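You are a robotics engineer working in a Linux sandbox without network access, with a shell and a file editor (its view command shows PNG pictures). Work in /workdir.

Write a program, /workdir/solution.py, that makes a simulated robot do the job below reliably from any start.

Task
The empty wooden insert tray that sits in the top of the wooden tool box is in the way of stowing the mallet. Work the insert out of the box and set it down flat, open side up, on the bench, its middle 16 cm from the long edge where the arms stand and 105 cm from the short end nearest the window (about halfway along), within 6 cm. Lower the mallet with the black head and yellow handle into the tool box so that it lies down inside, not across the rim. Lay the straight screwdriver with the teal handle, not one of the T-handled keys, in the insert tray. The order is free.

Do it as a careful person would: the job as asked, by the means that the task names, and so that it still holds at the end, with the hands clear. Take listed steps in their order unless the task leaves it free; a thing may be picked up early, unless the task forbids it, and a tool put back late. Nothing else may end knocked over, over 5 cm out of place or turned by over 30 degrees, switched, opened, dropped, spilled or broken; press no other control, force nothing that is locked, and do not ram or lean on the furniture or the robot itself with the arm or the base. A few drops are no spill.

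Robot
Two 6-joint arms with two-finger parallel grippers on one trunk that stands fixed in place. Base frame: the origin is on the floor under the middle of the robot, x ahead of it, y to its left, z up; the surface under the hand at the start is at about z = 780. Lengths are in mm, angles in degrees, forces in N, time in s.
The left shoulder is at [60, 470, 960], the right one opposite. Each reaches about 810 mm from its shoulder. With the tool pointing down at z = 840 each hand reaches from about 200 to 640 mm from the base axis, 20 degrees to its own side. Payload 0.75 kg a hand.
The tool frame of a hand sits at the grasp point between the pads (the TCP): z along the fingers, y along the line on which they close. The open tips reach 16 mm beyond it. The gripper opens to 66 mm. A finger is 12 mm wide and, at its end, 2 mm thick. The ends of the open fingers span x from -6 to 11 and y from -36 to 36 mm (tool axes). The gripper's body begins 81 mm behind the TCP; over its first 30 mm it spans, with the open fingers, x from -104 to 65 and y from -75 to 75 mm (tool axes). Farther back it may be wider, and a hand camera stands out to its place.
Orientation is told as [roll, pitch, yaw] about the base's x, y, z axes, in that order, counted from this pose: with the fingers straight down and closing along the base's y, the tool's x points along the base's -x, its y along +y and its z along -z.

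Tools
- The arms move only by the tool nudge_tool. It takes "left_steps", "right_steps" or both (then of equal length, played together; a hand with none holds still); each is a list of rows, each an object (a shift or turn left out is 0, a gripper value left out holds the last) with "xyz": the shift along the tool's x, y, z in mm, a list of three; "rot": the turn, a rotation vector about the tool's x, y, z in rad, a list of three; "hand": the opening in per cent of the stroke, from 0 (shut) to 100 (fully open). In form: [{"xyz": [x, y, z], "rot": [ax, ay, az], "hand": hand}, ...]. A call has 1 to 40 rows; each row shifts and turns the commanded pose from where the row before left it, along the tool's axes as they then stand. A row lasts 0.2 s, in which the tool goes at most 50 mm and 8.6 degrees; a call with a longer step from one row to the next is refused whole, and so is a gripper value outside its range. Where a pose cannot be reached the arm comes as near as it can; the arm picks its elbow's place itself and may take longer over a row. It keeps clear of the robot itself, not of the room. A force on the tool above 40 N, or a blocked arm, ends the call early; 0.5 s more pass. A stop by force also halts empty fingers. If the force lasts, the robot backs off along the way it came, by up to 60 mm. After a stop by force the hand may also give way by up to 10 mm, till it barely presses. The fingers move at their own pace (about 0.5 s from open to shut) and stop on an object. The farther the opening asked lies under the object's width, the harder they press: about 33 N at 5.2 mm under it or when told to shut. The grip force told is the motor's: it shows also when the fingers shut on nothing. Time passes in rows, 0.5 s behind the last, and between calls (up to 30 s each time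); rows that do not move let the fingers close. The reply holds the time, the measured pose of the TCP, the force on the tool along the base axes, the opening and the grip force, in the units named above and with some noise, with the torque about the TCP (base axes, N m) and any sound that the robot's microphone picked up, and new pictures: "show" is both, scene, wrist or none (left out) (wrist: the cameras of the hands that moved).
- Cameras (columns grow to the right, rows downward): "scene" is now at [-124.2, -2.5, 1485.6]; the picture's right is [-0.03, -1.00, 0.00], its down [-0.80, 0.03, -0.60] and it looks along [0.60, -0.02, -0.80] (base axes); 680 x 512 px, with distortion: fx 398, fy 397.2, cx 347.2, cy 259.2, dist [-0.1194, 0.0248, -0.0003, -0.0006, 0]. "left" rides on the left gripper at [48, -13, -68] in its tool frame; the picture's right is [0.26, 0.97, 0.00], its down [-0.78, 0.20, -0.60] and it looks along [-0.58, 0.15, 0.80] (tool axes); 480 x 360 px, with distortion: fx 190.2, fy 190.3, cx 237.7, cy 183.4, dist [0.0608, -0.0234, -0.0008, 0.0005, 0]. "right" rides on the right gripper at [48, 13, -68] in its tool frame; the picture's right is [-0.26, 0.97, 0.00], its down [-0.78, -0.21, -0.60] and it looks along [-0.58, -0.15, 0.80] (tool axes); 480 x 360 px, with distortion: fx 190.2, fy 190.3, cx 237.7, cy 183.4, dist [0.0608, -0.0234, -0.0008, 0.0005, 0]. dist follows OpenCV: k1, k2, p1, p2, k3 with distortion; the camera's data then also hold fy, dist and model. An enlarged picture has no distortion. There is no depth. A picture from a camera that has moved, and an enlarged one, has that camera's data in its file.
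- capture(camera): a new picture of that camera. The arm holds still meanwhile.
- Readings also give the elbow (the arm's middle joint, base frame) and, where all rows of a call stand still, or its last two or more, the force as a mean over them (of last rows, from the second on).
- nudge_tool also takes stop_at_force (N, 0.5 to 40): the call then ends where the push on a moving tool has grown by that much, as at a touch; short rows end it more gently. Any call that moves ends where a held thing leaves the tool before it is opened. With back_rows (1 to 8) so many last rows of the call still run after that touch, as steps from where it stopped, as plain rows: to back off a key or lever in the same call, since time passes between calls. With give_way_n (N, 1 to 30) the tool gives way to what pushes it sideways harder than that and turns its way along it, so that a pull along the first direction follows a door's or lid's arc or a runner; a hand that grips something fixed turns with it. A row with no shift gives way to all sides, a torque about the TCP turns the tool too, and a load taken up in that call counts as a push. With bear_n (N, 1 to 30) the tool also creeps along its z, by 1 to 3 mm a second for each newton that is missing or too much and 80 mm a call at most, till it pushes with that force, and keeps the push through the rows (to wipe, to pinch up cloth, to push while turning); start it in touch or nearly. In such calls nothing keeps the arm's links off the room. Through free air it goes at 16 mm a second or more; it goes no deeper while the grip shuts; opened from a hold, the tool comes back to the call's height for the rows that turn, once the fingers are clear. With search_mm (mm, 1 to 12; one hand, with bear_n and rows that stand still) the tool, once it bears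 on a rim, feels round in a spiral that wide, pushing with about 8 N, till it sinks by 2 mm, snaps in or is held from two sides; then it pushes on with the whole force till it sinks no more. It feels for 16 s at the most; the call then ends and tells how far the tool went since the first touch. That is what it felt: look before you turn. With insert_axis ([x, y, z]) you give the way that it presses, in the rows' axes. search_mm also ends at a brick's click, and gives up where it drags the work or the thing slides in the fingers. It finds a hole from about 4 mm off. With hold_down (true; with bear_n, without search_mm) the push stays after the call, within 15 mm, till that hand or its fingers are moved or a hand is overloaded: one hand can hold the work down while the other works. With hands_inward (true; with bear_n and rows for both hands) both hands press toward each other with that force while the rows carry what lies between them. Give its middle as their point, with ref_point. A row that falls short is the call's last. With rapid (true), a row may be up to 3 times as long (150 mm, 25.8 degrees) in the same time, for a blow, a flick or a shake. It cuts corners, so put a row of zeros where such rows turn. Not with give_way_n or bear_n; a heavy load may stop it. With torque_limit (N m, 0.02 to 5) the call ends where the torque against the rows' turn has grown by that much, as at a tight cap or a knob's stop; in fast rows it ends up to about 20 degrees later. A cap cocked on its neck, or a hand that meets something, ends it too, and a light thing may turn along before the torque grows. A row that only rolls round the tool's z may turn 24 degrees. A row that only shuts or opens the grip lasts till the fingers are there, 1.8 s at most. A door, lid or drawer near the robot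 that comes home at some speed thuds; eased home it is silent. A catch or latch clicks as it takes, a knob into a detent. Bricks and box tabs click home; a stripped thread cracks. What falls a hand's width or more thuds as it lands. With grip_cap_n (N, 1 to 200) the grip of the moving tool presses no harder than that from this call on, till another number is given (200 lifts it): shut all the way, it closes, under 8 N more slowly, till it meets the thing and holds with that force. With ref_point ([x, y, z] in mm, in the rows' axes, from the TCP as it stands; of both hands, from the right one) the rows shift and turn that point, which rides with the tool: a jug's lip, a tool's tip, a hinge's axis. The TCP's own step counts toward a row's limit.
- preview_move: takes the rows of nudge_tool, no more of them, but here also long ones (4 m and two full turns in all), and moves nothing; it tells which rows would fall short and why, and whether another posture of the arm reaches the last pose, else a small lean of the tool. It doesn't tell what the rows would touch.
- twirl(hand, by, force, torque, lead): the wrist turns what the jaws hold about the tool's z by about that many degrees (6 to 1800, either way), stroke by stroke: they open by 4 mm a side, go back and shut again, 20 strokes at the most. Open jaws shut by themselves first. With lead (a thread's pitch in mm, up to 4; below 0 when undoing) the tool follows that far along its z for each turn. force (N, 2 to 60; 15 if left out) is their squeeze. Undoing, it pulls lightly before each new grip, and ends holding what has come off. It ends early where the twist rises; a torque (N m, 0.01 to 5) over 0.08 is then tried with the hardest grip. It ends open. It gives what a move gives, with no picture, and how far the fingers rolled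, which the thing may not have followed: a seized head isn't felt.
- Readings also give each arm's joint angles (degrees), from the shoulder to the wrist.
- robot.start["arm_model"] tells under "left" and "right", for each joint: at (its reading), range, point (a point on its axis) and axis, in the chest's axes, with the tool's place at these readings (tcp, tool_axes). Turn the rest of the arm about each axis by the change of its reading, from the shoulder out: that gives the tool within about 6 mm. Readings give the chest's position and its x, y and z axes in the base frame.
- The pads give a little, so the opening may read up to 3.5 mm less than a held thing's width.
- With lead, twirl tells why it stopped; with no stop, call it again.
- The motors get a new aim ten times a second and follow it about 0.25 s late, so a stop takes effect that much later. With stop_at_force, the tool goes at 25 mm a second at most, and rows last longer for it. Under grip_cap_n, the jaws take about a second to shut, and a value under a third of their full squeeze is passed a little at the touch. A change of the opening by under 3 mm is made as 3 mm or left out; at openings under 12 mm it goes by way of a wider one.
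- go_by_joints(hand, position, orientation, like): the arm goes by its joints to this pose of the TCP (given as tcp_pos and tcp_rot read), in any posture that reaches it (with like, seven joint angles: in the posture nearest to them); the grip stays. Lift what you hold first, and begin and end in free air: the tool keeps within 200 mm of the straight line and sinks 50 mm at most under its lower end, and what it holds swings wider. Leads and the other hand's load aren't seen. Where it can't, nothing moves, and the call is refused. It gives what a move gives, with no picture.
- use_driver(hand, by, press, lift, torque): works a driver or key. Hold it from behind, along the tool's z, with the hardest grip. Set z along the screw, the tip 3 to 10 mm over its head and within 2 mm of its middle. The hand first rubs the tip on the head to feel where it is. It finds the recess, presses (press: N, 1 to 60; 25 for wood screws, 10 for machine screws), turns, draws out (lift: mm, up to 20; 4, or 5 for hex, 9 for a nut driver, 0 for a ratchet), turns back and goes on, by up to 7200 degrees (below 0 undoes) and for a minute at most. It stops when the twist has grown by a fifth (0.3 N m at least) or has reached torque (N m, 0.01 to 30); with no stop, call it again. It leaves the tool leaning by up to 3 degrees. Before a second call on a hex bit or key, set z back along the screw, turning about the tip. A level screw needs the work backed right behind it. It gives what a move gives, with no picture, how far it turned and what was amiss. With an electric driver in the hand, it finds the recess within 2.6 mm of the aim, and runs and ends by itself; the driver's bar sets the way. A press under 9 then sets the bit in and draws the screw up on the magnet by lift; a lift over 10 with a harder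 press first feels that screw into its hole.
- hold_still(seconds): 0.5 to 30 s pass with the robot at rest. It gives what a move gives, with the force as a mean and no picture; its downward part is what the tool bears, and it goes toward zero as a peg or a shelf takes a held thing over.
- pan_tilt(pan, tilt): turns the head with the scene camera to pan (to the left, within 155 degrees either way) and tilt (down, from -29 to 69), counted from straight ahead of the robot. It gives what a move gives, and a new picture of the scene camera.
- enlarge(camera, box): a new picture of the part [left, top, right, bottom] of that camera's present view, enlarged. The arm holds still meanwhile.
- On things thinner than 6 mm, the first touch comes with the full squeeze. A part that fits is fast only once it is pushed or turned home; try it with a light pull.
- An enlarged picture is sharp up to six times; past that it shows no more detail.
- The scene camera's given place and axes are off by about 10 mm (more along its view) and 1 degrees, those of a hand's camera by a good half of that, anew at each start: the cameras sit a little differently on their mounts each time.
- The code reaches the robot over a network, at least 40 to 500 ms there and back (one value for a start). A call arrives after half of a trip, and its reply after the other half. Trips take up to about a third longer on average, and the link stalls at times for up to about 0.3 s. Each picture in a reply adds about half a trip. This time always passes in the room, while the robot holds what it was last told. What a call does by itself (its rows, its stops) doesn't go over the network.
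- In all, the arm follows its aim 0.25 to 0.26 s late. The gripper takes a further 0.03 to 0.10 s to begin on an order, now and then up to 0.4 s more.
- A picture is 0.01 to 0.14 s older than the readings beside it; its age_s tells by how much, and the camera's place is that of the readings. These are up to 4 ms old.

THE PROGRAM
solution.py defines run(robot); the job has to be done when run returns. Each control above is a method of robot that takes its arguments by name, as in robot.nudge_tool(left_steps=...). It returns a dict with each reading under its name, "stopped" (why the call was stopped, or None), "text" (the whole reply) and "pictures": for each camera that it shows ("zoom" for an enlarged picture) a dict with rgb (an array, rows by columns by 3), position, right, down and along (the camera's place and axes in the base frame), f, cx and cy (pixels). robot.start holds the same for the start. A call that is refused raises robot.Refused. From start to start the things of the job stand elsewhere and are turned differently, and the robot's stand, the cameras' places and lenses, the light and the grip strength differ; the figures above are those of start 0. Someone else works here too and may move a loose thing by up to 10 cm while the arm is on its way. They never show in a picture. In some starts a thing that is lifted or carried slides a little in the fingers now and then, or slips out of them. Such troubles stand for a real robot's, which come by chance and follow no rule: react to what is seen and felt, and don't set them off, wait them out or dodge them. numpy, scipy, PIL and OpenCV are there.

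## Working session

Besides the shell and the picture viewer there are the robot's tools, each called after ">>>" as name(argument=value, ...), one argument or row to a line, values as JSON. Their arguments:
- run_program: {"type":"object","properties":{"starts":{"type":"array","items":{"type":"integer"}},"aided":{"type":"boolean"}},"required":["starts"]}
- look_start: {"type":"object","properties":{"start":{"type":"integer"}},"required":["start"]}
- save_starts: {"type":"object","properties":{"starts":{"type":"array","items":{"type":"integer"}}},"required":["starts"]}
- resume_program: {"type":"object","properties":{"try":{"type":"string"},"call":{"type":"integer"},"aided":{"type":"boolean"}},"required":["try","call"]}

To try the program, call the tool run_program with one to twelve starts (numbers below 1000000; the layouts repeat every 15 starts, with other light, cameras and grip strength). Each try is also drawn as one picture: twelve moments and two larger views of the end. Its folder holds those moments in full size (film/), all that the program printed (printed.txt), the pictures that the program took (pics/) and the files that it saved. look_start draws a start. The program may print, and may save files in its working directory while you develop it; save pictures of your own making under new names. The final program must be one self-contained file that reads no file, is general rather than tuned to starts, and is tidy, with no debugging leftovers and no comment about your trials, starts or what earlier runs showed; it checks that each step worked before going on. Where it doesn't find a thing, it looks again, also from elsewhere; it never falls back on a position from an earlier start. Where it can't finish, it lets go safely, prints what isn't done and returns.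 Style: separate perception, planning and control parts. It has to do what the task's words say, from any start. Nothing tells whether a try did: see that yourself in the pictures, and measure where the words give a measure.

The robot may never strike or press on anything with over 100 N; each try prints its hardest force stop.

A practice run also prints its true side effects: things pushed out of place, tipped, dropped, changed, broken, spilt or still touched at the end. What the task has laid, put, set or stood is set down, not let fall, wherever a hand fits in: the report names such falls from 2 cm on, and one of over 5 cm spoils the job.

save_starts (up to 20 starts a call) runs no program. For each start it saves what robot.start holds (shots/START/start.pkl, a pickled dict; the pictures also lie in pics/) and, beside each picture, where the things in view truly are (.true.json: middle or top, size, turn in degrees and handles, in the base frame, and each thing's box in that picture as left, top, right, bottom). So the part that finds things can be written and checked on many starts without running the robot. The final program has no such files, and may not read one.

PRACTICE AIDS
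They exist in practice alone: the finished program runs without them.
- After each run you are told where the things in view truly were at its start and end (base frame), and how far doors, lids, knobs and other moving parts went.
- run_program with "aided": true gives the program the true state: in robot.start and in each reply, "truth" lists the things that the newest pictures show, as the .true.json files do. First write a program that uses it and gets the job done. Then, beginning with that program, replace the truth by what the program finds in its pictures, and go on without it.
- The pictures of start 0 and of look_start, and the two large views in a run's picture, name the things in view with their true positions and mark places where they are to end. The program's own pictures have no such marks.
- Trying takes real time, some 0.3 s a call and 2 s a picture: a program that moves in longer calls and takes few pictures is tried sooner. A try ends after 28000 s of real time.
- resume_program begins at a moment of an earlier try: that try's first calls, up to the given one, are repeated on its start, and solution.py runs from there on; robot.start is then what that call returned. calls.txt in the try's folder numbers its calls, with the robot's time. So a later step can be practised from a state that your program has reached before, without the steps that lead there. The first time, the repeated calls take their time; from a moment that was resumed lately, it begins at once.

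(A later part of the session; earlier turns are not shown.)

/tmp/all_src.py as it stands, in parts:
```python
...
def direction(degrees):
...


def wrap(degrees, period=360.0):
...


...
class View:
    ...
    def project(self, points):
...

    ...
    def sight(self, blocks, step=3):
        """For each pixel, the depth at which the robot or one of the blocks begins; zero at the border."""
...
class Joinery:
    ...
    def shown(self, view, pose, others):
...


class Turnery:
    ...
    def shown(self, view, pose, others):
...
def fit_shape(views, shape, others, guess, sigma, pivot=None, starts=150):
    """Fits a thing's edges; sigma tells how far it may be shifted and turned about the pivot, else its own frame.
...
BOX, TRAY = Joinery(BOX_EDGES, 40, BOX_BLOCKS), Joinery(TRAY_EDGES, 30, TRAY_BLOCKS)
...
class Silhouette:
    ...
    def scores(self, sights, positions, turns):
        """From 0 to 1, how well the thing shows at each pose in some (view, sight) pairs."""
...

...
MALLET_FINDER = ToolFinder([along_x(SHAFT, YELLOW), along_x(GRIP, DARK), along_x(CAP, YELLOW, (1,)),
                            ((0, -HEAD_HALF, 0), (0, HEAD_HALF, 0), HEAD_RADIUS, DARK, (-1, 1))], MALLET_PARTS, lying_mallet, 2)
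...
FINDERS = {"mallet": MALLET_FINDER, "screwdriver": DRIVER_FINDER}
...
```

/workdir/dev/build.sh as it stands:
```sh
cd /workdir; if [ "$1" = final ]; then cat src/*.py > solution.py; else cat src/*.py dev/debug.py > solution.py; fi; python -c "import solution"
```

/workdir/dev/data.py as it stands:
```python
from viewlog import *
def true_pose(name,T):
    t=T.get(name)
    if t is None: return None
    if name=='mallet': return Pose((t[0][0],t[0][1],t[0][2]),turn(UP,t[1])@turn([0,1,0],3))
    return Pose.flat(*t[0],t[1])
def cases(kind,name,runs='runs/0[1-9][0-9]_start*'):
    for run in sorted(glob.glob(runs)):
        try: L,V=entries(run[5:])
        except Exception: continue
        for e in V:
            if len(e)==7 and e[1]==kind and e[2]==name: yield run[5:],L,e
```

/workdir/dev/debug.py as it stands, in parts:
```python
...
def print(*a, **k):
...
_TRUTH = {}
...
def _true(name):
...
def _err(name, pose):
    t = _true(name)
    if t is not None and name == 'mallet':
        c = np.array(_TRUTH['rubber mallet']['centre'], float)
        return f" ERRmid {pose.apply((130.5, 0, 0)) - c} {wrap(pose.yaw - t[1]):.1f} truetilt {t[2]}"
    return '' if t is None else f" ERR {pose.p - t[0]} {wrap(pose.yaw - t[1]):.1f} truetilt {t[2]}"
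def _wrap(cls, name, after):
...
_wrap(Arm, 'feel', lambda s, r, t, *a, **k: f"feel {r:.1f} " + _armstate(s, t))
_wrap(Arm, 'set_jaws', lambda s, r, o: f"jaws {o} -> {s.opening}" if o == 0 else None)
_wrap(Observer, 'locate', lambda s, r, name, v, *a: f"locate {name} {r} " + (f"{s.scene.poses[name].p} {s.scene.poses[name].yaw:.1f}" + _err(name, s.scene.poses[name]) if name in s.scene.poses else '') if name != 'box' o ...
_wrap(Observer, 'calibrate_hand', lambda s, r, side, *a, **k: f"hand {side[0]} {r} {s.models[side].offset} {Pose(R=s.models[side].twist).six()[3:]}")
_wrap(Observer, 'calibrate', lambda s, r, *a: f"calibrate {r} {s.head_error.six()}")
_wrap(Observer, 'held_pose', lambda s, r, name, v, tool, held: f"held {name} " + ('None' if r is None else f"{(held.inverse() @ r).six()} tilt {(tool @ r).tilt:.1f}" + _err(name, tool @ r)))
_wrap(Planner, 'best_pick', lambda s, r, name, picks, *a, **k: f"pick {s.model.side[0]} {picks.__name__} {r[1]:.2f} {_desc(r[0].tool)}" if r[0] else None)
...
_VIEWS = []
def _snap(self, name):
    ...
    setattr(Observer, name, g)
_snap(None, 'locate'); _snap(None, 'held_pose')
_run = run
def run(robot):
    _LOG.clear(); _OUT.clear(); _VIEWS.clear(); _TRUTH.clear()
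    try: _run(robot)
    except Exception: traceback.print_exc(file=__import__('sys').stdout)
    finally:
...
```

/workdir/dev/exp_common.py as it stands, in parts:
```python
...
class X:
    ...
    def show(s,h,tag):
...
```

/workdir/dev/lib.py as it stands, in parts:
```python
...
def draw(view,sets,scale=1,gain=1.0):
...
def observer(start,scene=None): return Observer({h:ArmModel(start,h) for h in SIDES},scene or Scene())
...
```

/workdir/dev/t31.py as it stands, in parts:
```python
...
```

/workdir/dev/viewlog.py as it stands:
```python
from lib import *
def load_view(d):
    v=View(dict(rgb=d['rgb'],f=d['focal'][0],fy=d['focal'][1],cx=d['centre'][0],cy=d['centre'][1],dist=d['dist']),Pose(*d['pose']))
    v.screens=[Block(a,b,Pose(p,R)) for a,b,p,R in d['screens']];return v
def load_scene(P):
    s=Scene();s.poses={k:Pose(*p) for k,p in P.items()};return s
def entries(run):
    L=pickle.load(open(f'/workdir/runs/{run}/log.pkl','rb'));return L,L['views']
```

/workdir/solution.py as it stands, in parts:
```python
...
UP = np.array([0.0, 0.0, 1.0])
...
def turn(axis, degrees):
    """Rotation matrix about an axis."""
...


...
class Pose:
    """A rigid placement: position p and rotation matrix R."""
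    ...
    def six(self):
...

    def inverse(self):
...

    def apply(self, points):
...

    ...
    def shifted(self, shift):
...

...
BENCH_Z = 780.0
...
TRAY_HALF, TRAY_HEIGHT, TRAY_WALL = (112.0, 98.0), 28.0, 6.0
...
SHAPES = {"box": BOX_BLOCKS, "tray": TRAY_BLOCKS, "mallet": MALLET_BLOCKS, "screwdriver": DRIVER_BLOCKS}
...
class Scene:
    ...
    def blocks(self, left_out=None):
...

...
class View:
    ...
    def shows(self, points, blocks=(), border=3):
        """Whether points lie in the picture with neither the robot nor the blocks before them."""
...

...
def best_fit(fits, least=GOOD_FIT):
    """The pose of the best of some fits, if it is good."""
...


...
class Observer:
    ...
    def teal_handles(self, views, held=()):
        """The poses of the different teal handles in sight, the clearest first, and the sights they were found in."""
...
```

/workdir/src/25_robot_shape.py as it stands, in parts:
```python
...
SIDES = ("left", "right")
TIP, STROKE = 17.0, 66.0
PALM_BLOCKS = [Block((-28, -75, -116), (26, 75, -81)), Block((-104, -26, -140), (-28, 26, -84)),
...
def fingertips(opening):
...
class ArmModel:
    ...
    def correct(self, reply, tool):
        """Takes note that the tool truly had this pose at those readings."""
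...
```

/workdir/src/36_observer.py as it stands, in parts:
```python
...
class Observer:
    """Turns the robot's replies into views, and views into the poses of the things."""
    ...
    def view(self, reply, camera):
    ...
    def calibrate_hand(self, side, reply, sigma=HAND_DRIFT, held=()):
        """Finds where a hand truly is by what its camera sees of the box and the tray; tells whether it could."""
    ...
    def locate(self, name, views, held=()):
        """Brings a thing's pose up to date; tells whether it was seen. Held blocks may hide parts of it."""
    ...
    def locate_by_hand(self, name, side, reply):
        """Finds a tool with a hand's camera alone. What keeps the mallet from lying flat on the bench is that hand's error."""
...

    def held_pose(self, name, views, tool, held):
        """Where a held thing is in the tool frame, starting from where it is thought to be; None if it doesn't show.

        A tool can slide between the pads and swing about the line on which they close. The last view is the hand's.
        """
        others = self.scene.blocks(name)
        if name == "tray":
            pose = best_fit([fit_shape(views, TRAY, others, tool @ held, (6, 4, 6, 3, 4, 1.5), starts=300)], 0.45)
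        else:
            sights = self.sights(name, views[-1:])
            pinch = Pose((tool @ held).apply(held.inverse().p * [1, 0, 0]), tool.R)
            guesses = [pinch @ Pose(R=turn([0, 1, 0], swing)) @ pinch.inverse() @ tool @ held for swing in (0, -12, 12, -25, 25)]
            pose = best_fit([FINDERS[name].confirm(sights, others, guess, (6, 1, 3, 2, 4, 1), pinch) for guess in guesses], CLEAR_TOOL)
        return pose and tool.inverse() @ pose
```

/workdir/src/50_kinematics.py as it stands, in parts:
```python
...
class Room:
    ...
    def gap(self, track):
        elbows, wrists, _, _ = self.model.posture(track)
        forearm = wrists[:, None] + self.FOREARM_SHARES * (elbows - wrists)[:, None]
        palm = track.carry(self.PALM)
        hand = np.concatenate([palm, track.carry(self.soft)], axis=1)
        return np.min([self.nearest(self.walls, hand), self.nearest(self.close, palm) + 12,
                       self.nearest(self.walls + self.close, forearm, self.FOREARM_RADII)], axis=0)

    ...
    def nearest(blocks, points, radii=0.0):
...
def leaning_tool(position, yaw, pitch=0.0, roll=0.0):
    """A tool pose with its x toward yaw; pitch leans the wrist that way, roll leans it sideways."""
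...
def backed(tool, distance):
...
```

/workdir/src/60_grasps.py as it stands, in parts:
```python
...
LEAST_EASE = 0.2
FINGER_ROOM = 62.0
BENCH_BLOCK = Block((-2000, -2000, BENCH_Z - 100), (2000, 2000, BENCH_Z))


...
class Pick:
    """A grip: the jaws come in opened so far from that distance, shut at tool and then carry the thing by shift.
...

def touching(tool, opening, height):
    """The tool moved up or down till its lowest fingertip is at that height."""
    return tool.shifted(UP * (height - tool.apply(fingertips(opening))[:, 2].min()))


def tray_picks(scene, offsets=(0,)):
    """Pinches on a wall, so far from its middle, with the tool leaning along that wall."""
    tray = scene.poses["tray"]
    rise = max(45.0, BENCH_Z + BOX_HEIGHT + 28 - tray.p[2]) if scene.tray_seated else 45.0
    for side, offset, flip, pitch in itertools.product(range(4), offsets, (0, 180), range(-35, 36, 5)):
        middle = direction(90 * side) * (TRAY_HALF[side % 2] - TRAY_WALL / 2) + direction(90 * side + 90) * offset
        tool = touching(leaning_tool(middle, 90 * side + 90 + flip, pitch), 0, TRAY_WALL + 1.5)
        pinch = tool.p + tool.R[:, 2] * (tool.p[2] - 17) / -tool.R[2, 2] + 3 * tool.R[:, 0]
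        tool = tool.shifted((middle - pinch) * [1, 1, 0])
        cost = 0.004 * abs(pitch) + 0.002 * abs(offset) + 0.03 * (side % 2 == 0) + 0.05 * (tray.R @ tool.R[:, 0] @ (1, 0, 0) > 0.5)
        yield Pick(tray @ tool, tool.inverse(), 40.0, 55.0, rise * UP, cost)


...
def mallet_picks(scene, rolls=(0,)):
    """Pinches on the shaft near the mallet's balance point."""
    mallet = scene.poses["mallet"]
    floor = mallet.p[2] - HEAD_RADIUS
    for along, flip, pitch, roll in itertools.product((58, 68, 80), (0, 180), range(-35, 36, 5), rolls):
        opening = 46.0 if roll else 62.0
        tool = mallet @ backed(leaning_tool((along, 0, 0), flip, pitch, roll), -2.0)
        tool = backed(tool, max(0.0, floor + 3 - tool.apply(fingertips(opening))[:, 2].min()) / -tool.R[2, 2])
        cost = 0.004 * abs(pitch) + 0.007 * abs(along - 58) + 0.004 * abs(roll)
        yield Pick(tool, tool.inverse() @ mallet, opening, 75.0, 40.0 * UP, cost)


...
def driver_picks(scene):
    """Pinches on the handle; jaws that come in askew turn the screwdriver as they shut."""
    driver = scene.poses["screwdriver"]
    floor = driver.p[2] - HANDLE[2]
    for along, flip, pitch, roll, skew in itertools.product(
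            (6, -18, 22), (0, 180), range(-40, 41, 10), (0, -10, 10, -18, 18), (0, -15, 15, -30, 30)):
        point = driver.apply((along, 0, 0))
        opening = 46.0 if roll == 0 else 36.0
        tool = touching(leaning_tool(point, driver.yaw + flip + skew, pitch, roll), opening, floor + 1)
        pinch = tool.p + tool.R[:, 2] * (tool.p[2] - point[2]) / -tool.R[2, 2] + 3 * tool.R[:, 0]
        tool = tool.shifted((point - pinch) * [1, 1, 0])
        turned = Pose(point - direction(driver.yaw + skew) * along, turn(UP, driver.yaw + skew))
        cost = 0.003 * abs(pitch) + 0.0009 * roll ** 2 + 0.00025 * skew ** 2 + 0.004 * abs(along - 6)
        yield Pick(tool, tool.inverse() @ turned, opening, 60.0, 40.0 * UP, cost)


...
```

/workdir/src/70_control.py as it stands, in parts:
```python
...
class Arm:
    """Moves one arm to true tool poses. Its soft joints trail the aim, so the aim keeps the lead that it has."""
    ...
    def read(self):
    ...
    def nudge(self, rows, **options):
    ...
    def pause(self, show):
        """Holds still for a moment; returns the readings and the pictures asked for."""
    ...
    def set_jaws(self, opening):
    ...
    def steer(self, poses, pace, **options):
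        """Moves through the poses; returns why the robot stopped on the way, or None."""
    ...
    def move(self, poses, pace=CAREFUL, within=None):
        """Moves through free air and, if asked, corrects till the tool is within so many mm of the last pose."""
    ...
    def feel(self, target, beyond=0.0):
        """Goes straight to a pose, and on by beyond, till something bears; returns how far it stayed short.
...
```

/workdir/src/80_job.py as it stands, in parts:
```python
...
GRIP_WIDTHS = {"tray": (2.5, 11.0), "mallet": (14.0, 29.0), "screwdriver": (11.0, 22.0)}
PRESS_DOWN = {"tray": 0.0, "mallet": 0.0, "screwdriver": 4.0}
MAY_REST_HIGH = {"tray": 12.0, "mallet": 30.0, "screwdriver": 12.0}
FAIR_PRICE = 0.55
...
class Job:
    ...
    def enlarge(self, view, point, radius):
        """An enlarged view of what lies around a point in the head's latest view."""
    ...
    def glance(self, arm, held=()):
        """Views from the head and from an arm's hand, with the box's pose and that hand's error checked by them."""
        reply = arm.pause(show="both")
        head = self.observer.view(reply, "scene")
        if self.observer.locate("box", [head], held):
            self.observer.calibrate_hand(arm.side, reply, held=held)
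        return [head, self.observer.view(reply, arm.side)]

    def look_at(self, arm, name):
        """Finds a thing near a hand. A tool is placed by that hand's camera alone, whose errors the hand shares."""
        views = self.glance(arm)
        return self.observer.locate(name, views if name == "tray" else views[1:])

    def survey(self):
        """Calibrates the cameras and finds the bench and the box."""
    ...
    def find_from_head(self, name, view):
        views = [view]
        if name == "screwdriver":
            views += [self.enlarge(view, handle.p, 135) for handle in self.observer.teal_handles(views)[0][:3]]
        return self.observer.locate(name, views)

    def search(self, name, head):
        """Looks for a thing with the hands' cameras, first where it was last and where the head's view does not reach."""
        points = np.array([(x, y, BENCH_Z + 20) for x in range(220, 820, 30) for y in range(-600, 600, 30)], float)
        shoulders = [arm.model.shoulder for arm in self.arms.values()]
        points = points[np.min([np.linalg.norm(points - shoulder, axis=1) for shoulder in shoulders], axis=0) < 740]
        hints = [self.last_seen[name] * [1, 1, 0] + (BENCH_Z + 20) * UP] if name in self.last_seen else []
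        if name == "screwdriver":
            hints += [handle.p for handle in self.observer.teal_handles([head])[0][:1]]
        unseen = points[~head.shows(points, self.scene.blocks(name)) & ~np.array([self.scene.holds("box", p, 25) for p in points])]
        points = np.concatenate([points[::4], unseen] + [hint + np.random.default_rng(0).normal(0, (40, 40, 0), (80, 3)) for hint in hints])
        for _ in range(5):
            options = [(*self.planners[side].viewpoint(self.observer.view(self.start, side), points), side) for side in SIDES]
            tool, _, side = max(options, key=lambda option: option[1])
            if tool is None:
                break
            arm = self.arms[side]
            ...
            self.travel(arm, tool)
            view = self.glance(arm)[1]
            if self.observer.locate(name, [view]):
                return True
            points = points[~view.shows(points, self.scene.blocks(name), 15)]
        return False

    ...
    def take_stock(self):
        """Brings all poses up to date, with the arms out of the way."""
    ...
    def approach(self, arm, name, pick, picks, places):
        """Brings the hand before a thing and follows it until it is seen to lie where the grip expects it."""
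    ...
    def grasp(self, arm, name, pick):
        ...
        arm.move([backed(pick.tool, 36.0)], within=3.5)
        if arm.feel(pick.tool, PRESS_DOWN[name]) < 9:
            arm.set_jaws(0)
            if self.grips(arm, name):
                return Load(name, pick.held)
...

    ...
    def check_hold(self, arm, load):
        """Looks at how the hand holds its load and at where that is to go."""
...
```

```bash
cd /workdir && python - <<'E'
def sub(path, old, new):
    s=open(path).read(); assert s.count(old)==1, (path, old[:60], s.count(old)); open(path,'w').write(s.replace(old,new))
p='src/36_observer.py'
s=open(p).read();a=s.index('    def held_pose(')
s=s[:a]+'''    def held_pose(self, name, views, tool, held):
        """Where a held thing is in the tool frame, starting from where it is thought to be; None if it doesn't show.

        A tool can slide between the pads and swing about the line on which they close. The last view is the hand's.
        """
        others = self.scene.blocks(name)
        if name == "tray":
            fits = [fit_shape(views, TRAY, others, tool @ held, (6, 4, 6, 3, 4, 1.5), starts=300)]
        else:
            pinch, fits = Pose((tool @ held).apply(held.inverse().p * [1, 0, 0]), tool.R), []
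            for swing, slide in itertools.product(range(-30, 31, 10), (0, -12, 12)):
                guess = pinch @ Pose(R=turn([0, 1, 0], swing)) @ pinch.inverse() @ tool @ held @ Pose((slide, 0, 0))
                pose, score = fit_shape(views[-1:], FINDERS[name].shape, others, guess, (5, 0.7, 3, 2, 3, 1), pinch, 100)
                change = pinch.gap(pose @ (tool @ held).inverse() @ pinch)
                fits.append((pose, (score or 0.0) - 0.006 * change[0] - 0.002 * change[1]))
        pose = best_fit(fits, 0.45)
        return pose and tool.inverse() @ pose
'''
open(p,'w').write(s)
p='src/50_kinematics.py'
sub(p,"self.nearest(self.close, palm) + 12,","2 * self.nearest(self.close, palm),")
p='src/60_grasps.py'
sub(p,'''def touching(tool, opening, height):
    """The tool moved up or down till its lowest fingertip is at that height."""
    return tool.shifted(UP * (height - tool.apply(fingertips(opening))[:, 2].min()))
''','''def pinching(point, yaw, pitch, roll, opening, floor):
    """A leaning tool with its lowest fingertip on the floor and the middle of its pads on either side of the point."""
    tool = leaning_tool(point, yaw, pitch, roll)
    tool = tool.shifted(UP * (floor - tool.apply(fingertips(opening))[:, 2].min()))
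    pinch = tool.apply((PAD_MIDDLE, 0, 0))
    pinch += tool.R[:, 2] * (pinch[2] - point[2]) / -tool.R[2, 2]
    return tool.shifted((point - pinch) * [1, 1, 0])
''')
sub(p,'''        tool = touching(leaning_tool(middle, 90 * side + 90 + flip, pitch), 0, TRAY_WALL + 1.5)
        pinch = tool.p + tool.R[:, 2] * (tool.p[2] - 17) / -tool.R[2, 2] + 3 * tool.R[:, 0]
        tool = tool.shifted((middle - pinch) * [1, 1, 0])
''','''        tool = pinching(middle + (TRAY_WALL + TRAY_HEIGHT) / 2 * UP, 90 * side + 90 + flip, pitch, 0, 0, TRAY_WALL)
''')
sub(p,'''    for along, flip, pitch, roll in itertools.product((58, 68, 80), (0, 180), range(-35, 36, 5), rolls):
        opening = 46.0 if roll else 62.0
        tool = mallet @ backed(leaning_tool((along, 0, 0), flip, pitch, roll), -2.0)
        tool = backed(tool, max(0.0, floor + 3 - tool.apply(fingertips(opening))[:, 2].min()) / -tool.R[2, 2])
        cost = 0.004 * abs(pitch) + 0.007 * abs(along - 58) + 0.004 * abs(roll)
''','''    for along, flip, pitch, roll in itertools.product(MALLET_GRIPS, (0, 180), range(-35, 36, 5), rolls):
        opening = 46.0 if roll else 62.0
        tool = pinching(mallet.apply((along, 0, 0)), mallet.yaw + flip, pitch, roll, opening, floor)
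        cost = 0.004 * abs(pitch) + 0.015 * abs(along - MALLET_GRIPS[0]) + 0.004 * abs(roll)
''')
sub(p,"FINGER_ROOM = 62.0\n","FINGER_ROOM = 62.0\nMALLET_GRIPS = (56.0, 64.0)\n")
sub(p,'''        tool = touching(leaning_tool(point, driver.yaw + flip + skew, pitch, roll), opening, floor + 1)
        pinch = tool.p + tool.R[:, 2] * (tool.p[2] - point[2]) / -tool.R[2, 2] + 3 * tool.R[:, 0]
        tool = tool.shifted((point - pinch) * [1, 1, 0])
''','''        tool = pinching(point, driver.yaw + flip + skew, pitch, roll, opening, floor)
''')
sub('src/25_robot_shape.py',"TIP, STROKE = 17.0, 66.0","TIP, STROKE, PAD_MIDDLE = 17.0, 66.0, 3.0")
p='src/70_control.py'
s=open(p).read()
s+='''
    @contextlib.contextmanager
    def pressing(self, depth):
        """Leans the tool on what lies less than depth below it for a while; yields how far it sank."""
        start = self.tool
        self.steer([start.shifted(-depth * UP)], self.FEELING)
        sunk = start.p[2] - self.tool.p[2]
        yield sunk
        self.steer([self.tool.shifted(max(depth - sunk, 0.0) * UP)], self.FEELING)
'''
open(p,'w').write(s)
p='src/80_job.py'
sub(p,'''PRESS_DOWN = {"tray": 0.0, "mallet": 0.0, "screwdriver": 4.0}
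''','''PRESS_DOWN = 14.0
ZOOM_RADII = {"mallet": 210.0, "screwdriver": 135.0}
''')
sub(p,'''        """Views from the head and from an arm's hand, with the box's pose and that hand's error checked by them."""
        reply = arm.pause(show="both")
        head = self.observer.view(reply, "scene")
        if self.observer.locate("box", [head], held):
            self.observer.calibrate_hand(arm.side, reply, held=held)
        return [head, self.observer.view(reply, arm.side)]
''','''        """Views from the head and from an arm's hand, with the box's pose and that hand's error checked by them."""
        reply = arm.pause(show="both")
        head = self.observer.view(reply, "scene")
        if self.observer.locate("box", [head], held):
            self.observer.calibrate_hand(arm.side, reply, held=held)
        return [head, self.observer.view(reply, arm.side)]
''')
sub(p,'''        return self.observer.locate(name, views if name == "tray" else views[1:])
''','''        return self.observer.locate(name, views) if name == "tray" else self.observer.locate_by_hand(name, arm.side, self.link.reply)
''')
sub(p,'''        views = [view]
        if name == "screwdriver":
            views += [self.enlarge(view, handle.p, 135) for handle in self.observer.teal_handles(views)[0][:3]]
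        return self.observer.locate(name, views)
''','''        """Looks for a thing in the head's latest view, and for a tool in enlarged parts of it, the likeliest first."""
        if name not in ZOOM_RADII:
            return self.observer.locate(name, [view])
        suspects = self.observer.suspects(name, view)[:4]
        return any(self.observer.locate(name, [self.enlarge(view, point, ZOOM_RADII[name])]) for point in suspects)
''')
sub(p,'''        if name == "screwdriver":
            hints += [handle.p for handle in self.observer.teal_handles([head])[0][:1]]
''','''        hints += self.observer.suspects(name, head)[:1] if name in FINDERS else []
''')
sub(p,'''            view = self.glance(arm)[1]
            if self.observer.locate(name, [view]):
                return True
            points = points[~view.shows(points, self.scene.blocks(name), 15)]
''','''            if self.look_at(arm, name):
                return True
            points = points[~self.observer.view(self.link.reply, side).shows(points, self.scene.blocks(name), 15)]
''')
sub(p,'''        if arm.feel(pick.tool, PRESS_DOWN[name]) < 9:
            arm.set_jaws(0)
''','''        if arm.feel(pick.tool) < 10:
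            with arm.pressing(PRESS_DOWN):
                arm.model.correct(self.link.reply, arm.tool.shifted((pick.tool.p[2] - arm.tool.p[2]) * UP))
                arm.set_jaws(0)
''')
sub('src/70_control.py','''for a while; yields how far it sank."""''','''for a while."""''')
sub('src/70_control.py','yield sunk','yield')
p='dev/debug.py'
sub(p,"_wrap(Observer, 'calibrate_hand'","_wrap(Observer, 'locate_by_hand', lambda s, r, name, side, reply: f\"byhand {name} {r} {s.models[side].offset} {Pose(R=s.models[side].twist).six()[3:]} \" + (f\"{s.scene.poses[name].p} {s.scene.poses[name].yaw:.1f}\" + _err(name, s.scene.poses[name]) if name in s.scene.poses else '') if name == 'mallet' else None)\n_wrap(Observer, 'calibrate_hand'")
sub(p,"""f"hand {side[0]} {r} {s.models[side].offset} {Pose(R=s.models[side].twist).six()[3:]}")""","""f"hand {side[0]} {s.models[side].offset} {Pose(R=s.models[side].twist).six()[3:]}" if r else None)""")
sub(p,"""f"jaws {o} -> {s.opening}" if o == 0""","""f"jaws {o} -> {s.opening} F {np.round(s.link.reply[s.side + '_force'])} grip {s.link.reply[s.side + '_grasp_force']} dz {s.model.offset[2]:.1f}" if o == 0""")
sub(p,"""f"{(held.inverse() @ r).six()} tilt""","""f"{r.inverse().p} d {(held.inverse() @ r).six()[3:]} tilt""")
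sub(p,"""return f" ERRmid {pose.apply((130.5, 0, 0)) - c} {wrap""","""return f" ERRmid {pose.apply((130.5, 0, 0)) - c + (0, 0, 6.8)} {wrap""")
sub(p,"_snap(None, 'locate'); _snap(None, 'held_pose')","""_snap(None, 'locate'); _snap(None, 'held_pose')
_fit_mallet = Observer.fit_mallet
def _fm(self, views, held, sigma, pivot=None):
    if pivot: _VIEWS.append((len(_LOG), 'locate', 'mallet', [dict(rgb=v.rgb, pose=(v.pose.p, v.pose.R), focal=v.focal, centre=v.centre, dist=v.dist, screens=[(b.low, b.high, b.frame.p, b.frame.R) for b in v.screens]) for v in views], {k: (p.p, p.R) for k, p in self.scene.poses.items()}, [], {k: _true(k) for k in SHAPES}))
    return _fit_mallet(self, views, held, sigma, pivot)
Observer.fit_mallet = _fm""")
E
cat > dev/exp_mallet.py <<'E'

def _work(self):
    self.survey(); self.take_stock()
    arm = self.arms['right']
    for flip, along, cap in ((180, 56, 22), (180, 48, 22), (180, 64, 22), (180, 72, 22), (180, 56, 15), (0, 56, 22), (0, 48, 22), (0, 64, 22), (0, 72, 22), (0, 56, 15)):
        def picks(scene):
            m = scene.poses['mallet']; tool = pinching(m.apply((along, 0, 0)), m.yaw + flip, 0, 0, 62, BENCH_Z)
            yield Pick(tool, tool.inverse() @ m, 62., 75., 40 * UP, 0.)
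        pick = self.approach(arm, 'mallet', next(picks(self.scene)), picks, None)
        arm.nudge([{}], grip_cap_n=cap)
        load = self.grasp(arm, 'mallet', pick)
        base = pick.tool; out = [(arm.opening, self.link.reply['right_grasp_force'])]
        spun = Pose(base.p + (0, -20, 60), turn(UP, 25) @ base.R)
        for poses in ([base.shifted(70 * UP)], [base.shifted((-50, 0, 150)), spun, base.shifted((0, 0, 70))]):
            st = arm.steer(poses, Arm.CAREFUL)
            self.check_hold(arm, load)
            h = load.held
            out.append((st and st[25:45], arm.opening, _TRUTH['rubber mallet']['tilt'], h.inverse().p.round().tolist(), round(float(np.degrees(np.arcsin(h.R[2, 0]))))))
        print(flip, along, cap, out)
        arm.move([base.shifted(20 * UP)], within=4); arm.feel(base, 7)
        arm.nudge([{'hand': 100}, {}], grip_cap_n=200); arm.move([pick.ready]); self.look_at(arm, 'mallet')
    return []
Job.work = _work
E
cat src/*.py dev/debug.py dev/exp_mallet.py > solution.py && python -c "import solution" && python dev/t31.py screwdriver | cut -c1-150 | tail -18
```

```text
start1 147 x>head | plan along 11 off 0,9 swing -10 roll -0 | now along 10 off -0,12 swing -11 roll -0 tilt 1 true 8
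start1 149 x>head | plan along 10 off -0,12 swing -11 roll -0 | now along 10 off -1,14 swing -12 roll -1 tilt -0 true 6
start5 47 x>head | plan along 7 off 0,10 swing 10 roll -0 | now along 4 off -0,12 swing 9 roll 0 tilt 0 true 2
start5 49 x>head | plan along 4 off -0,12 swing 9 roll 0 | now along 4 off -0,11 swing 10 roll 0 tilt -9 true 9
start5 51 x>head | plan along 4 off -0,11 swing 10 roll 0 | now along 4 off -0,11 swing 11 roll 0 tilt -1 true 4
start45 154 x>head | plan along 9 off -2,12 swing 0 roll 10 | now along 9 off -2,11 swing 0 roll 10 tilt -0 true 0
start45 156 x>head | plan along 9 off -2,11 swing 0 roll 10 | now along 9 off -2,11 swing 0 roll 10 tilt 5 true 4
start47 126 x>end | plan along 26 off 0,11 swing -30 roll -0 | now along 22 off -0,12 swing -31 roll -0 tilt 0 true 1
start47 129 x>end | plan along 22 off -0,12 swing -31 roll -0 | now along 22 off 0,12 swing -30 roll -0 tilt -2 true 1
start47 131 x>end | plan along 22 off 0,12 swing -30 roll -0 | now along 22 off 0,12 swing -30 roll -0 tilt -1 true 1
start47 133 x>end | plan along 22 off 0,12 swing -30 roll -0 | now along 22 off 0,12 swing -30 roll -0 tilt -1 true 1
start49 108 x>head | plan along 11 off 2,12 swing -10 roll -10 | now along 9 off 3,16 swing -10 roll -10 tilt 0 true 1
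start49 111 x>head | plan along 9 off 3,16 swing -10 roll -10 | now along 9 off 3,17 swing -10 roll -10 tilt 6 true 3
start50 125 x>end | plan along 3 off -0,9 swing 0 roll 0 | now along 2 off -0,6 swing 6 roll 1 tilt -5 true 4
start50 127 x>end | plan along 2 off -0,6 swing 6 roll 1 | now along 2 off -0,5 swing 5 roll 1 tilt -1 true 7
start50 130 x>end | plan along 2 off -0,5 swing 5 roll 1 | now along 2 off -0,5 swing 4 roll 1 tilt 1 true 9
start53 123 x>end | plan along 3 off 0,9 swing 0 roll 0 | now along 4 off -0,13 swing 8 roll 1 tilt -8 true 10
start53 125 x>end | plan along 4 off -0,13 swing 8 roll 1 | now along 3 off -1,9 swing 25 roll 5 tilt -26 true 10
```

>>> run_program(
  starts=[48],
  aided=true,
)

```text
start 48: the program ran to its end; ended at 193 s after 120 calls; force stops 5, the hardest at 51 N; side effects: none; picture: runs/017_start48/film.png
truly, at the start (base frame, mm): tool tray middle [340.0, 69.0, 942.0], turned -90.0 degrees; stone workbench top [800.0, 340.0, 780.0], turned -90.0 degrees; rubber mallet middle [561.0, -301.0, 809.0], turned -177.0 degrees; wooden tool box middle [347.0, -20.0, 869.0], turned -90.0 degrees; teal screwdriver middle [621.0, 245.0, 789.0], turned -6.0 degrees; tool tray top [340.0, 69.0, 934.0], turned -90.0 degrees; adjustable spanner middle [259.0, -85.0, 798.0], turned -89.0 degrees; long T-handle hex key middle [324.0, 50.0, 795.0], turned -96.0 degrees; 13 mm spanner middle [394.0, 34.0, 794.0], turned -78.0 degrees; long red screwdriver middle [435.0, -78.0, 800.0], turned -91.0 degrees
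truly, at the end (base frame, mm): tool tray middle [340.0, 69.0, 942.0], turned -90.0 degrees; stone workbench top [800.0, 340.0, 780.0], turned -90.0 degrees; rubber mallet middle [498.0, -328.0, 809.0], turned -150.0 degrees; wooden tool box middle [347.0, -20.0, 869.0], turned -90.0 degrees; teal screwdriver middle [621.0, 245.0, 789.0], turned -6.0 degrees; tool tray top [340.0, 69.0, 934.0], turned -90.0 degrees; spark plug middle [508.0, -558.0, 791.0], turned -78.0 degrees; spark plug middle [547.0, -568.0, 790.0], turned -107.0 degrees; steel parts tray middle [540.0, -590.0, 791.0], turned -86.0 degrees; long red screwdriver middle [435.0, -78.0, 800.0], turned -91.0 degrees; clutch rotor middle [425.0, 725.0, 840.0], turned to -0.0 degrees (shut 0.0, open 360.0); primer bulb middle [395.0, 788.0, 873.0], slid to -0.0 (shut 0.0, open 6.0); stripped engine middle [451.0, 747.0, 844.0], turned -90.0 degrees; choke lever middle [437.0, 821.0, 893.0], turned to 0.0 degrees (shut 0.0, open 60.0); short T-spanner middle [544.0, 560.0, 786.0], turned 18.0 degrees
truly, parts that move: clutch rotor turns from 0 (shut) to 360 (open) degrees: -0 at the start, -0 to -0 on the way, -0 at the end; primer bulb slides from 0 (shut) to 6 (open) mm: -0 at the start, -0 to -0 on the way, -0 at the end; choke lever turns from 0 (shut) to 60 (open) degrees: 0 at the start, 0 to 0 on the way, 0 at the end
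180 56 22 [(19.2, 19.3), (None, 19.2, 0, [65.0, 1.0, -8.0], 10), (None, 19.2, 1, [72.0, 1.0, -8.0], 18)]
180 48 22 [(18.9, 19.4), (None, 18.9, 0, [58.0, 0.0, -13.0], 6), (None, 18.9, 1, [59.0, -0.0, -16.0], 5)]
180 64 22 [(19.2, 19.0), (None, 19.2, 4, [69.0, 0.0, -6.0], 0), (None, 19.2, 4, [69.0, 0.0, -6.0], 0)]
180 72 22 [(19.5, 19.6), (None, 19.2, 1, [77.0, 0.0, -5.0], 3), (None, 19.5, 9, [77.0, 0.0, -7.0], -7)]
Traceback (most recent call last):
  File "solution.py", line 2106, in run
    try: _run(robot)
         ~~~~^^^^^^^
  File "solution.py", line 2030, in run
    left = Job(robot).work()
  File "solution.py", line 2125, in _work
    self.check_hold(arm, load)
    ~~~~~~~~~~~~~~~^^^^^^^^^^^
  File "solution.py", line 1876, in check_hold
    self.check_grip(arm, load)
    ~~~~~~~~~~~~~~~^^^^^^^^^^^
  File "solution.py", line 1872, in check_grip
    raise Slipped(f"the {load.name} has slipped out")
<run_path>.Slipped: the mallet has slipped out
```

```bash
cd /workdir && cut -c1-175 runs/017_start48/dbg.txt | grep -v "move1\|^180" | sed -n '8,70p'
```

```text
[13] locate tray True [343. 67.4 928. ] -0.3 ERR [ 3. -1.6 0. ] -0.3 truetilt 0
[14] locate mallet True [ 430.3 -311.5 809.6] 3.2 ERRmid [-0.5 -3.2 0.6] 0.2 truetilt 0
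[15] locate screwdriver False
[16] locate screwdriver False
[17] locate screwdriver True [573.5 244.5 789. ] -7.1 ERR [-5.2 -4.9 0. ] -1.1 truetilt 0
[20] byhand mallet True [-4.4 0.4 0.8] [-3.9 1.7 0.1] [ 338.2 -322.2 809. ] 9.4 ERRmid [-1.2 -2.9 -0. ] 6.4 truetilt 0
[20] pick r picks 0.69 [ 396.4 -312.6 797. ] x-171 t0>-180
[21] move2 r [ 396.4 -312.6 872. ] x-171 t0>-180 off [-1.2 -0.9 -3. ] 0.6 lead [ 0.6 -0.9 7.4] F [16. 6. -3.] w 66.0
[22] byhand mallet True [-4.4 0.4 1.2] [-3.1 1. 0.1] [ 336.7 -315.6 809. ] 9.7 ERRmid [-2.9 4.5 -0. ] 6.7 truetilt 0
[28] feel 0.8 r [ 394.8 -305.6 797. ] x-170 t0>0 off [-0.4 1.4 0.8] 0.3 lead [-2.4 -5.5 -6.4] F [2. 2. 9.] w 62.1
[29] STOP row 3 (right hand): passed its limit at 46 N (the readings are from after the
[30] jaws 0 -> 19.2 F [1. 2. 2.] grip 19.9 dz 0.2
[33] held mallet [65.3 0.7 -7.7] d [-1.4 7. -0.1] tilt 10.0 ERRmid [-6.7 5.1 -9.1] 5.5 truetilt 0
[35] held mallet [72.4 0.9 -7.6] d [0.8 7.7 0.1] tilt 16.7 ERRmid [-13.8 3.4 -16.4] 5.7 truetilt 1
[38] STOP row 4 (right hand): changed l
[38] feel -0.0 r [ 394.8 -305.6 797. ] x-170 t0>0 off [1.3 1.1 0.1] 0.5 lead [-2.3 -0.8 -3.2] F [-2. -1. 3.] w 19.2
[41] byhand mallet True [-4.4 0.4 0.9] [-2.7 1.2 0.1] [ 338.9 -320.6 809. ] 9.0 ERRmid [-1.4 3.9 -0. ] 6.0 truetilt 0
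[44] byhand mallet True [-4.4 0.4 1.2] [-3.4 1. 0.1] [ 337.3 -318.7 809. ] 9.0 ERRmid [-3. 5.7 -0. ] 6.0 truetilt 0
[50] feel 0.7 r [ 387.6 -310.7 797. ] x-171 t0>70 off [-0.2 1.7 0.6] 0.3 lead [ -6.3 -4.4 -10.9] F [ 2. 2. 10.] w 62.1
[51] STOP row 3 (right hand): passed its limit at 49 N (the readings are from after the
[52] jaws 0 -> 19.2 F [1. 1. 1.] grip 19.6 dz 0.6
[55] held mallet [ 57.9 0.3 -13. ] d [-0.2 2.6 0.3] tilt 5.3 ERRmid [-6.5 6.9 0.8] 6.2 truetilt 0
[57] held mallet [ 59.3 -0.2 -15.7] d [ 0.7 -0.5 0.4] tilt 4.5 ERRmid [-8.6 7.3 4.6] 6.1 truetilt 1
[60] STOP row 4 (right hand): changed l
[60] feel -0.1 r [ 387.6 -310.7 797. ] x-171 t0>70 off [ 0. 0.3 -0.1] 0.3 lead [-2.7 -1.1 -3.5] F [-3. -2. 1.] w 18.9
[63] byhand mallet True [-4.4 0.4 0.9] [-3. 1.2 0.1] [ 337.5 -324.4 809. ] 8.5 ERRmid [-1.6 4.9 -0. ] 6.5 truetilt 0
[66] byhand mallet True [-4.4 0.4 1. ] [-2.5 1.1 0. ] [ 336.9 -326.2 809. ] 8.5 ERRmid [-2.2 3. -0. ] 6.5 truetilt 0
[71] feel 0.6 r [ 403.1 -316.3 797. ] x-172 t0>-55 off [-0.4 0.4 0.6] 0.3 lead [ -5.8 -3.7 -10.9] F [ 4. 1. 10.] w 61.8
[72] STOP row 3 (right hand): passed its limit at 42 N (the readings are from after the
[73] jaws 0 -> 19.5 F [3. 4. 2.] grip 19.9 dz 0.2
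[76] held mallet [69.1 0.3 -5.9] d [-2.7 -2.6 -0.1] tilt 3.2 ERRmid [-2.2 6.5 -3.5] 6.0 truetilt 4
[78] held mallet [69.1 0.4 -6. ] d [-0.2 -0. -0. ] tilt 2.5 ERRmid [-2.1 7.2 -3. ] 6.6 truetilt 4
[81] STOP row 4 (right hand): changed l
[81] feel -0.8 r [ 403.1 -316.3 797. ] x-172 t0>-55 off [ 1. -0. -0.7] 0.1 lead [-2.9 -0.8 -3.6] F [-1. -1. 2.] w 19.2
[84] byhand mallet True [-4.4 0.4 0.8] [-1.5 1.1 -0. ] [ 337.4 -333.9 809. ] 7.4 ERRmid [-1.4 0.8 -0. ] 6.4 truetilt 0
[87] byhand mallet True [-4.4 0.4 1.4] [-1.9 1.1 -0. ] [ 336. -334. 809.] 7.3 ERRmid [-2.8 0.6 -0. ] 6.3 truetilt 0
[92] feel 1.1 r [ 410.2 -324.5 797. ] x-173 t0>-108 off [0.1 0.6 1.1] 0.1 lead [ -7. -1.5 -12.1] F [ 2. -1. 14.] w 62.1
[93] STOP row 3 (right hand): passed its limit at 48 N (the readings are from after the
[94] jaws 0 -> 19.5 F [-3. -1. 1.] grip 20.2 dz 0.2
[97] held mallet [77.1 0.2 -4.9] d [-0.8 -0.3 0. ] tilt 2.7 ERRmid [-2.7 5.5 -3.4] 6.4 truetilt 1
[99] held mallet [76.8 0.1 -6.7] d [ -3.7 -10.1 -0.1] tilt 9.0 ERRmid [-1.9 6.7 1.3] 6.8 truetilt 9
[102] STOP row 4 (right hand): changed l
[102] feel 0.1 r [ 410.2 -324.5 797. ] x-173 t0>-108 off [ 2.6 -0.2 0.3] 0.7 lead [-3.4 -0.3 -3.7] F [-2. -1. 1.] w 19.5
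[105] byhand mallet True [-4.4 0.4 0.8] [-1.1 1.1 -0.1] [ 338. -341.3 809. ] 5.9 ERRmid [-1.4 0.2 -0. ] 5.9 truetilt 0
[108] byhand mallet True [-4.4 0.4 2.1] [-3.4 1. 0.1] [ 335.9 -336.2 809. ] 6.0 ERRmid [-3.5 5.4 -0. ] 6.0 truetilt 0
[114] feel 1.6 r [ 394.5 -330.1 797. ] x-174 t0>159 off [-1.3 0.4 1.6] 0.7 lead [ -6. -2.1 -11.9] F [-3. 0. 12.] w 61.8
[115] STOP row 3 (right hand): passed its limit at 51 N (the readings are from after the
[116] jaws 0 -> 18.9 F [ 2. 2. -0.] grip 12.3 dz 1.0
[119] held mallet [64. 0.5 -9.5] d [ 0.4 6.3 -0.1] tilt 9.3 ERRmid [-7.2 6.5 -7.1] 5.9 truetilt 1
[120] STOP row 12 (right hand): the held thing left the tool; the commanded pose is now the measured one
```

```bash
cd /workdir && cat > dev/t34.py <<'E'
from data import *
import time
seen=set();F=MALLET_FINDER;ims=[]
for run,L,(n,kind,name,vs,P,a,T) in cases('held_pose','mallet'):
    views=[load_view(v) for v in vs];sc=load_scene(P);tool,held=Pose(*a[0]),Pose(*a[1])
    if run not in seen or n>last+15: first=held
    elif n<=last+2 and run[:3]!='017' : continue
    seen.add(run);last=n
    pinch=Pose((tool@first).apply(first.inverse().p*[1,0,0]),tool.R);others=sc.blocks(name)
    out=[];t0=time.time();sights=[(views[0],views[0].sight(others))]
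    for sw,al in itertools.product((0,-10,10,-20,20,-30,30),(0,)):
        g=pinch@Pose(R=turn([0,1,0],sw))@pinch.inverse()@tool@first@Pose((al,0,0))
        p,e=fit_shape(views[:1],F.shape,others,g,(7,4,4,2,4,3),pinch,200)
        out.append((e or 0,len(F.shape.shown(views[0],p,others)),p,F.whole.scores(sights,p.p[None],p.R[None])[0]))
    out.sort(key=lambda o:-o[0]-o[3]);u=[]
    for o in out:
        if all(sum(o[2].gap(q[2]))>8 for q in u): u.append(o)
    t=T[name];c=t[0]+direction(t[1])*130.5
    print(run[4:],n,'true',t[2],'|',' | '.join(f"e{e:.2f} p{pa:.2f} n{k} t{np.degrees(np.arcsin(p.R[2,0])):.0f} {(p.apply((130.5,0,0))-c).round().astype(int).tolist()} y{wrap(p.yaw-t[1]):.0f}" for e,k,p,pa in u[:2]))
    p=u[0][2];im=draw(views[0],[(p.apply(F.shape.shown(views[0],p,others)),(0,0,255))],1);c=views[0].project(p.apply((100,0,0))).astype(int)
    ims.append(cv2.copyMakeBorder(im,150,150,150,150,0)[c[1]+30:c[1]+270,c[0]:c[0]+300])
ims=ims[::2][:10];cv2.imwrite('view/a.png',np.vstack([np.hstack(ims[:5]),np.hstack(ims[5:10])]))
E
python dev/t34.py
```

```text
start1 92 true 13 | e0.78 p0.51 n21 t13 [-1, 11, -5] y4 | e0.80 p0.46 n21 t9 [2, 7, -9] y1
start1 96 true 10 | e0.74 p0.51 n21 t9 [-1, 10, -5] y4 | e0.63 p0.36 n21 t1 [15, 9, -11] y-2
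start1 100 true 4 | e0.73 p0.49 n20 t3 [1, 9, -6] y3 | e0.79 p0.39 n18 t-1 [3, 3, -13] y-1
start1 83 true 1 | e0.77 p0.49 n18 t-0 [-1, 8, -7] y3 | e0.68 p0.32 n16 t-8 [9, 5, -12] y-4
start1 86 true 4 | e0.59 p0.49 n22 t0 [-2, 1, -8] y0 | e0.64 p0.28 n20 t7 [4, 5, 0] y-2
start1 112 true 1 | e0.64 p0.43 n19 t1 [-1, 3, -4] y-1 | e0.55 p0.46 n20 t-5 [-6, -1, -12] y1
start45 73 true 0 | e0.66 p0.51 n18 t-1 [-7, -1, 0] y-3 | e0.63 p0.51 n19 t-5 [-7, -6, -6] y1
start45 76 true 38 | e0.70 p0.38 n28 t35 [0, 1, -1] y-1 | e0.42 p0.33 n28 t41 [-4, 7, 4] y3
start45 81 true 37 | e0.70 p0.38 n29 t29 [0, 3, -3] y-0 | e0.55 p0.27 n28 t32 [-7, -8, -6] y1
start45 85 true 27 | e0.66 p0.48 n17 t-28 [13, -27, -32] y24 | e0.66 p0.48 n17 t-20 [12, -17, -19] y16
start45 116 true 16 | e0.64 p0.23 n20 t11 [-23, -12, -1] y3 | e0.42 p0.19 n21 t4 [-18, -7, -9] y2
start45 120 true 2 | e0.62 p0.09 n26 t-2 [-4, -9, 2] y-1 | e0.49 p0.03 n23 t-8 [-7, -23, -15] y-0
start45 123 true 11 | e0.79 p0.18 n26 t4 [-7, -6, 5] y-3 | e0.45 p0.05 n25 t-8 [1, -25, -14] y-1
start47 79 true 20 | e0.52 p0.16 n12 t20 [-10, -21, 10] y15 | e0.49 p0.14 n18 t4 [-21, -12, -11] y5
start48 78 true 1 | e0.51 p0.14 n11 t7 [-22, 1, 2] y2 | e0.37 p0.07 n11 t15 [-21, 6, 12] y5
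start48 82 true 3 | e0.64 p0.14 n22 t-1 [4, -20, -6] y-0 | e0.64 p0.11 n25 t10 [-7, -17, 5] y5
start49 69 true 18 | e0.69 p0.33 n11 t32 [-5, -9, 14] y-1 | e0.00 p-0.00 n6 t17 [16, -6, 3] y1
start49 72 true 32 | e0.73 p0.37 n22 t28 [-4, 3, -2] y-1 | e0.70 p0.39 n22 t30 [-7, 10, 3] y2
start50 83 true 19 | e0.67 p0.20 n10 t9 [0, -7, -13] y1 | e0.00 p0.34 n8 t17 [3, -4, -6] y-1
start50 87 true 23 | e0.70 p0.10 n12 t36 [9, -4, 5] y-2 | e0.63 p0.15 n10 t13 [-1, -6, -13] y2
start50 92 true 10 | e0.91 p0.16 n14 t6 [-1, 1, 1] y-1 | e0.59 p0.12 n18 t-12 [5, -1, -17] y3
start48 33 true 0 | e0.59 p0.24 n11 t4 [5, 4, 4] y4 | e0.35 p0.15 n14 t16 [8, 11, 17] y6
start48 35 true 1 | e0.79 p0.36 n12 t-1 [4, -1, -5] y1 | e0.69 p0.21 n11 t-7 [0, 6, -15] y4
start48 55 true 0 | e0.80 p0.34 n10 t-2 [3, -1, -4] y1 | e0.51 p0.24 n14 t8 [9, 10, 12] y7
start48 57 true 1 | e0.79 p0.35 n11 t-2 [3, -1, -4] y1 | e0.54 p0.20 n12 t-8 [-1, 6, -14] y3
start48 76 true 4 | e0.83 p0.38 n13 t1 [3, -1, -5] y1 | e0.64 p0.17 n15 t-10 [-5, 6, -22] y2
start48 78 true 4 | e0.84 p0.37 n13 t2 [3, 0, -4] y1 | e0.67 p0.16 n15 t-7 [-3, 9, -19] y4
start48 97 true 1 | e0.82 p0.39 n13 t-1 [3, -2, -5] y1 | e0.68 p0.31 n13 t4 [6, 2, 2] y4
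start48 99 true 9 | e0.84 p0.42 n13 t8 [4, -1, -3] y1 | e0.68 p0.34 n14 t12 [6, 2, 3] y3
start48 119 true 1 | e0.67 p0.21 n13 t-8 [0, 7, -14] y3 | e0.60 p0.26 n12 t4 [6, 3, 5] y4
```

View /workdir/view/a.png

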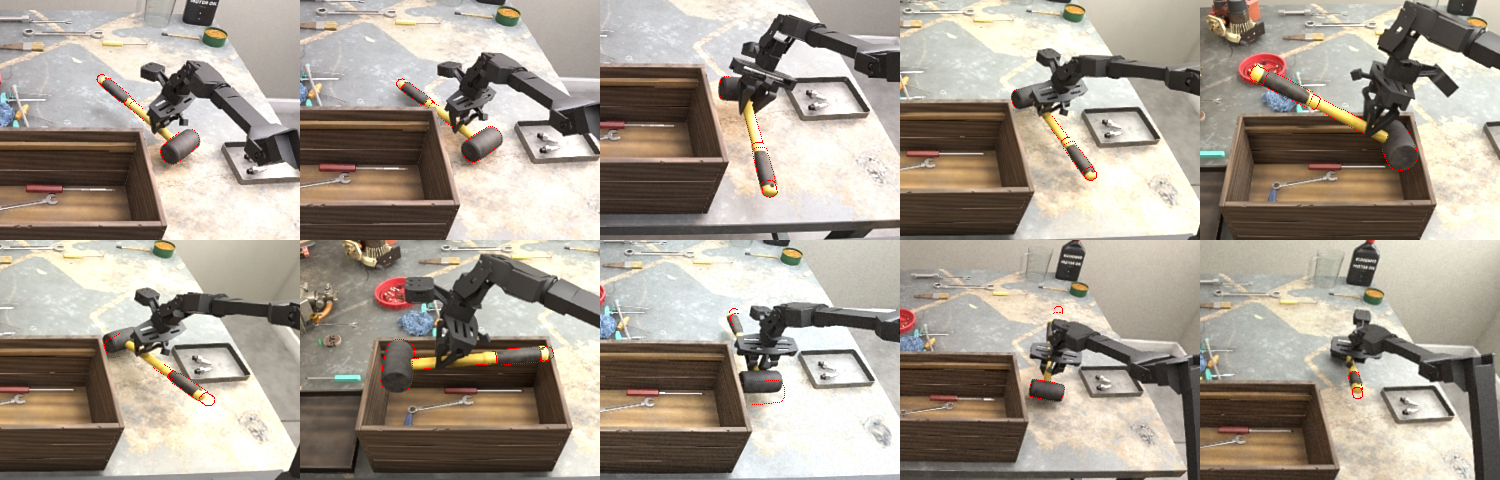

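```bash
cd /workdir && cat > dev/t35.py <<'E'
from data import *
ims=[];F=MALLET_FINDER
for run,L,(n,kind,name,vs,P,a,T) in cases('held_pose','mallet','runs/017*'):
    if n not in(33,55,76): continue
    v=load_view(vs[-1]);sc=load_scene(P);tool,held=Pose(*a[0]),Pose(*a[1]);others=sc.blocks(name)
    pinch=Pose((tool@held).apply(held.inverse().p*[1,0,0]),tool.R)
    p,e=fit_shape([v],F.shape,others,tool@held,(2,1,2,2,1.5,1.5),pinch,200)
    h=tool.inverse()@p;print(n,e,h.inverse().p,(held.inverse()@h).six()[3:])
    ims.append(draw(v,[((tool@held).apply(F.shape.shown(v,tool@held,others)),(0,0,255)),(p.apply(F.shape.shown(v,p,others)),(0,255,0))],1))
cv2.imwrite('view/a.png',np.hstack(ims))
E
python dev/t35.py
```

```text
33 0.6052383971828941 [60.4  0.3 -6.9] [-0.9  0.5  0.4]
55 0.619803280311316 [53.2 -0.9 -9.8] [ 0.3 -0.3  1. ]
76 0.7309959874594241 [69.1  0.4 -6. ] [-3.  -2.6 -0.2]
```

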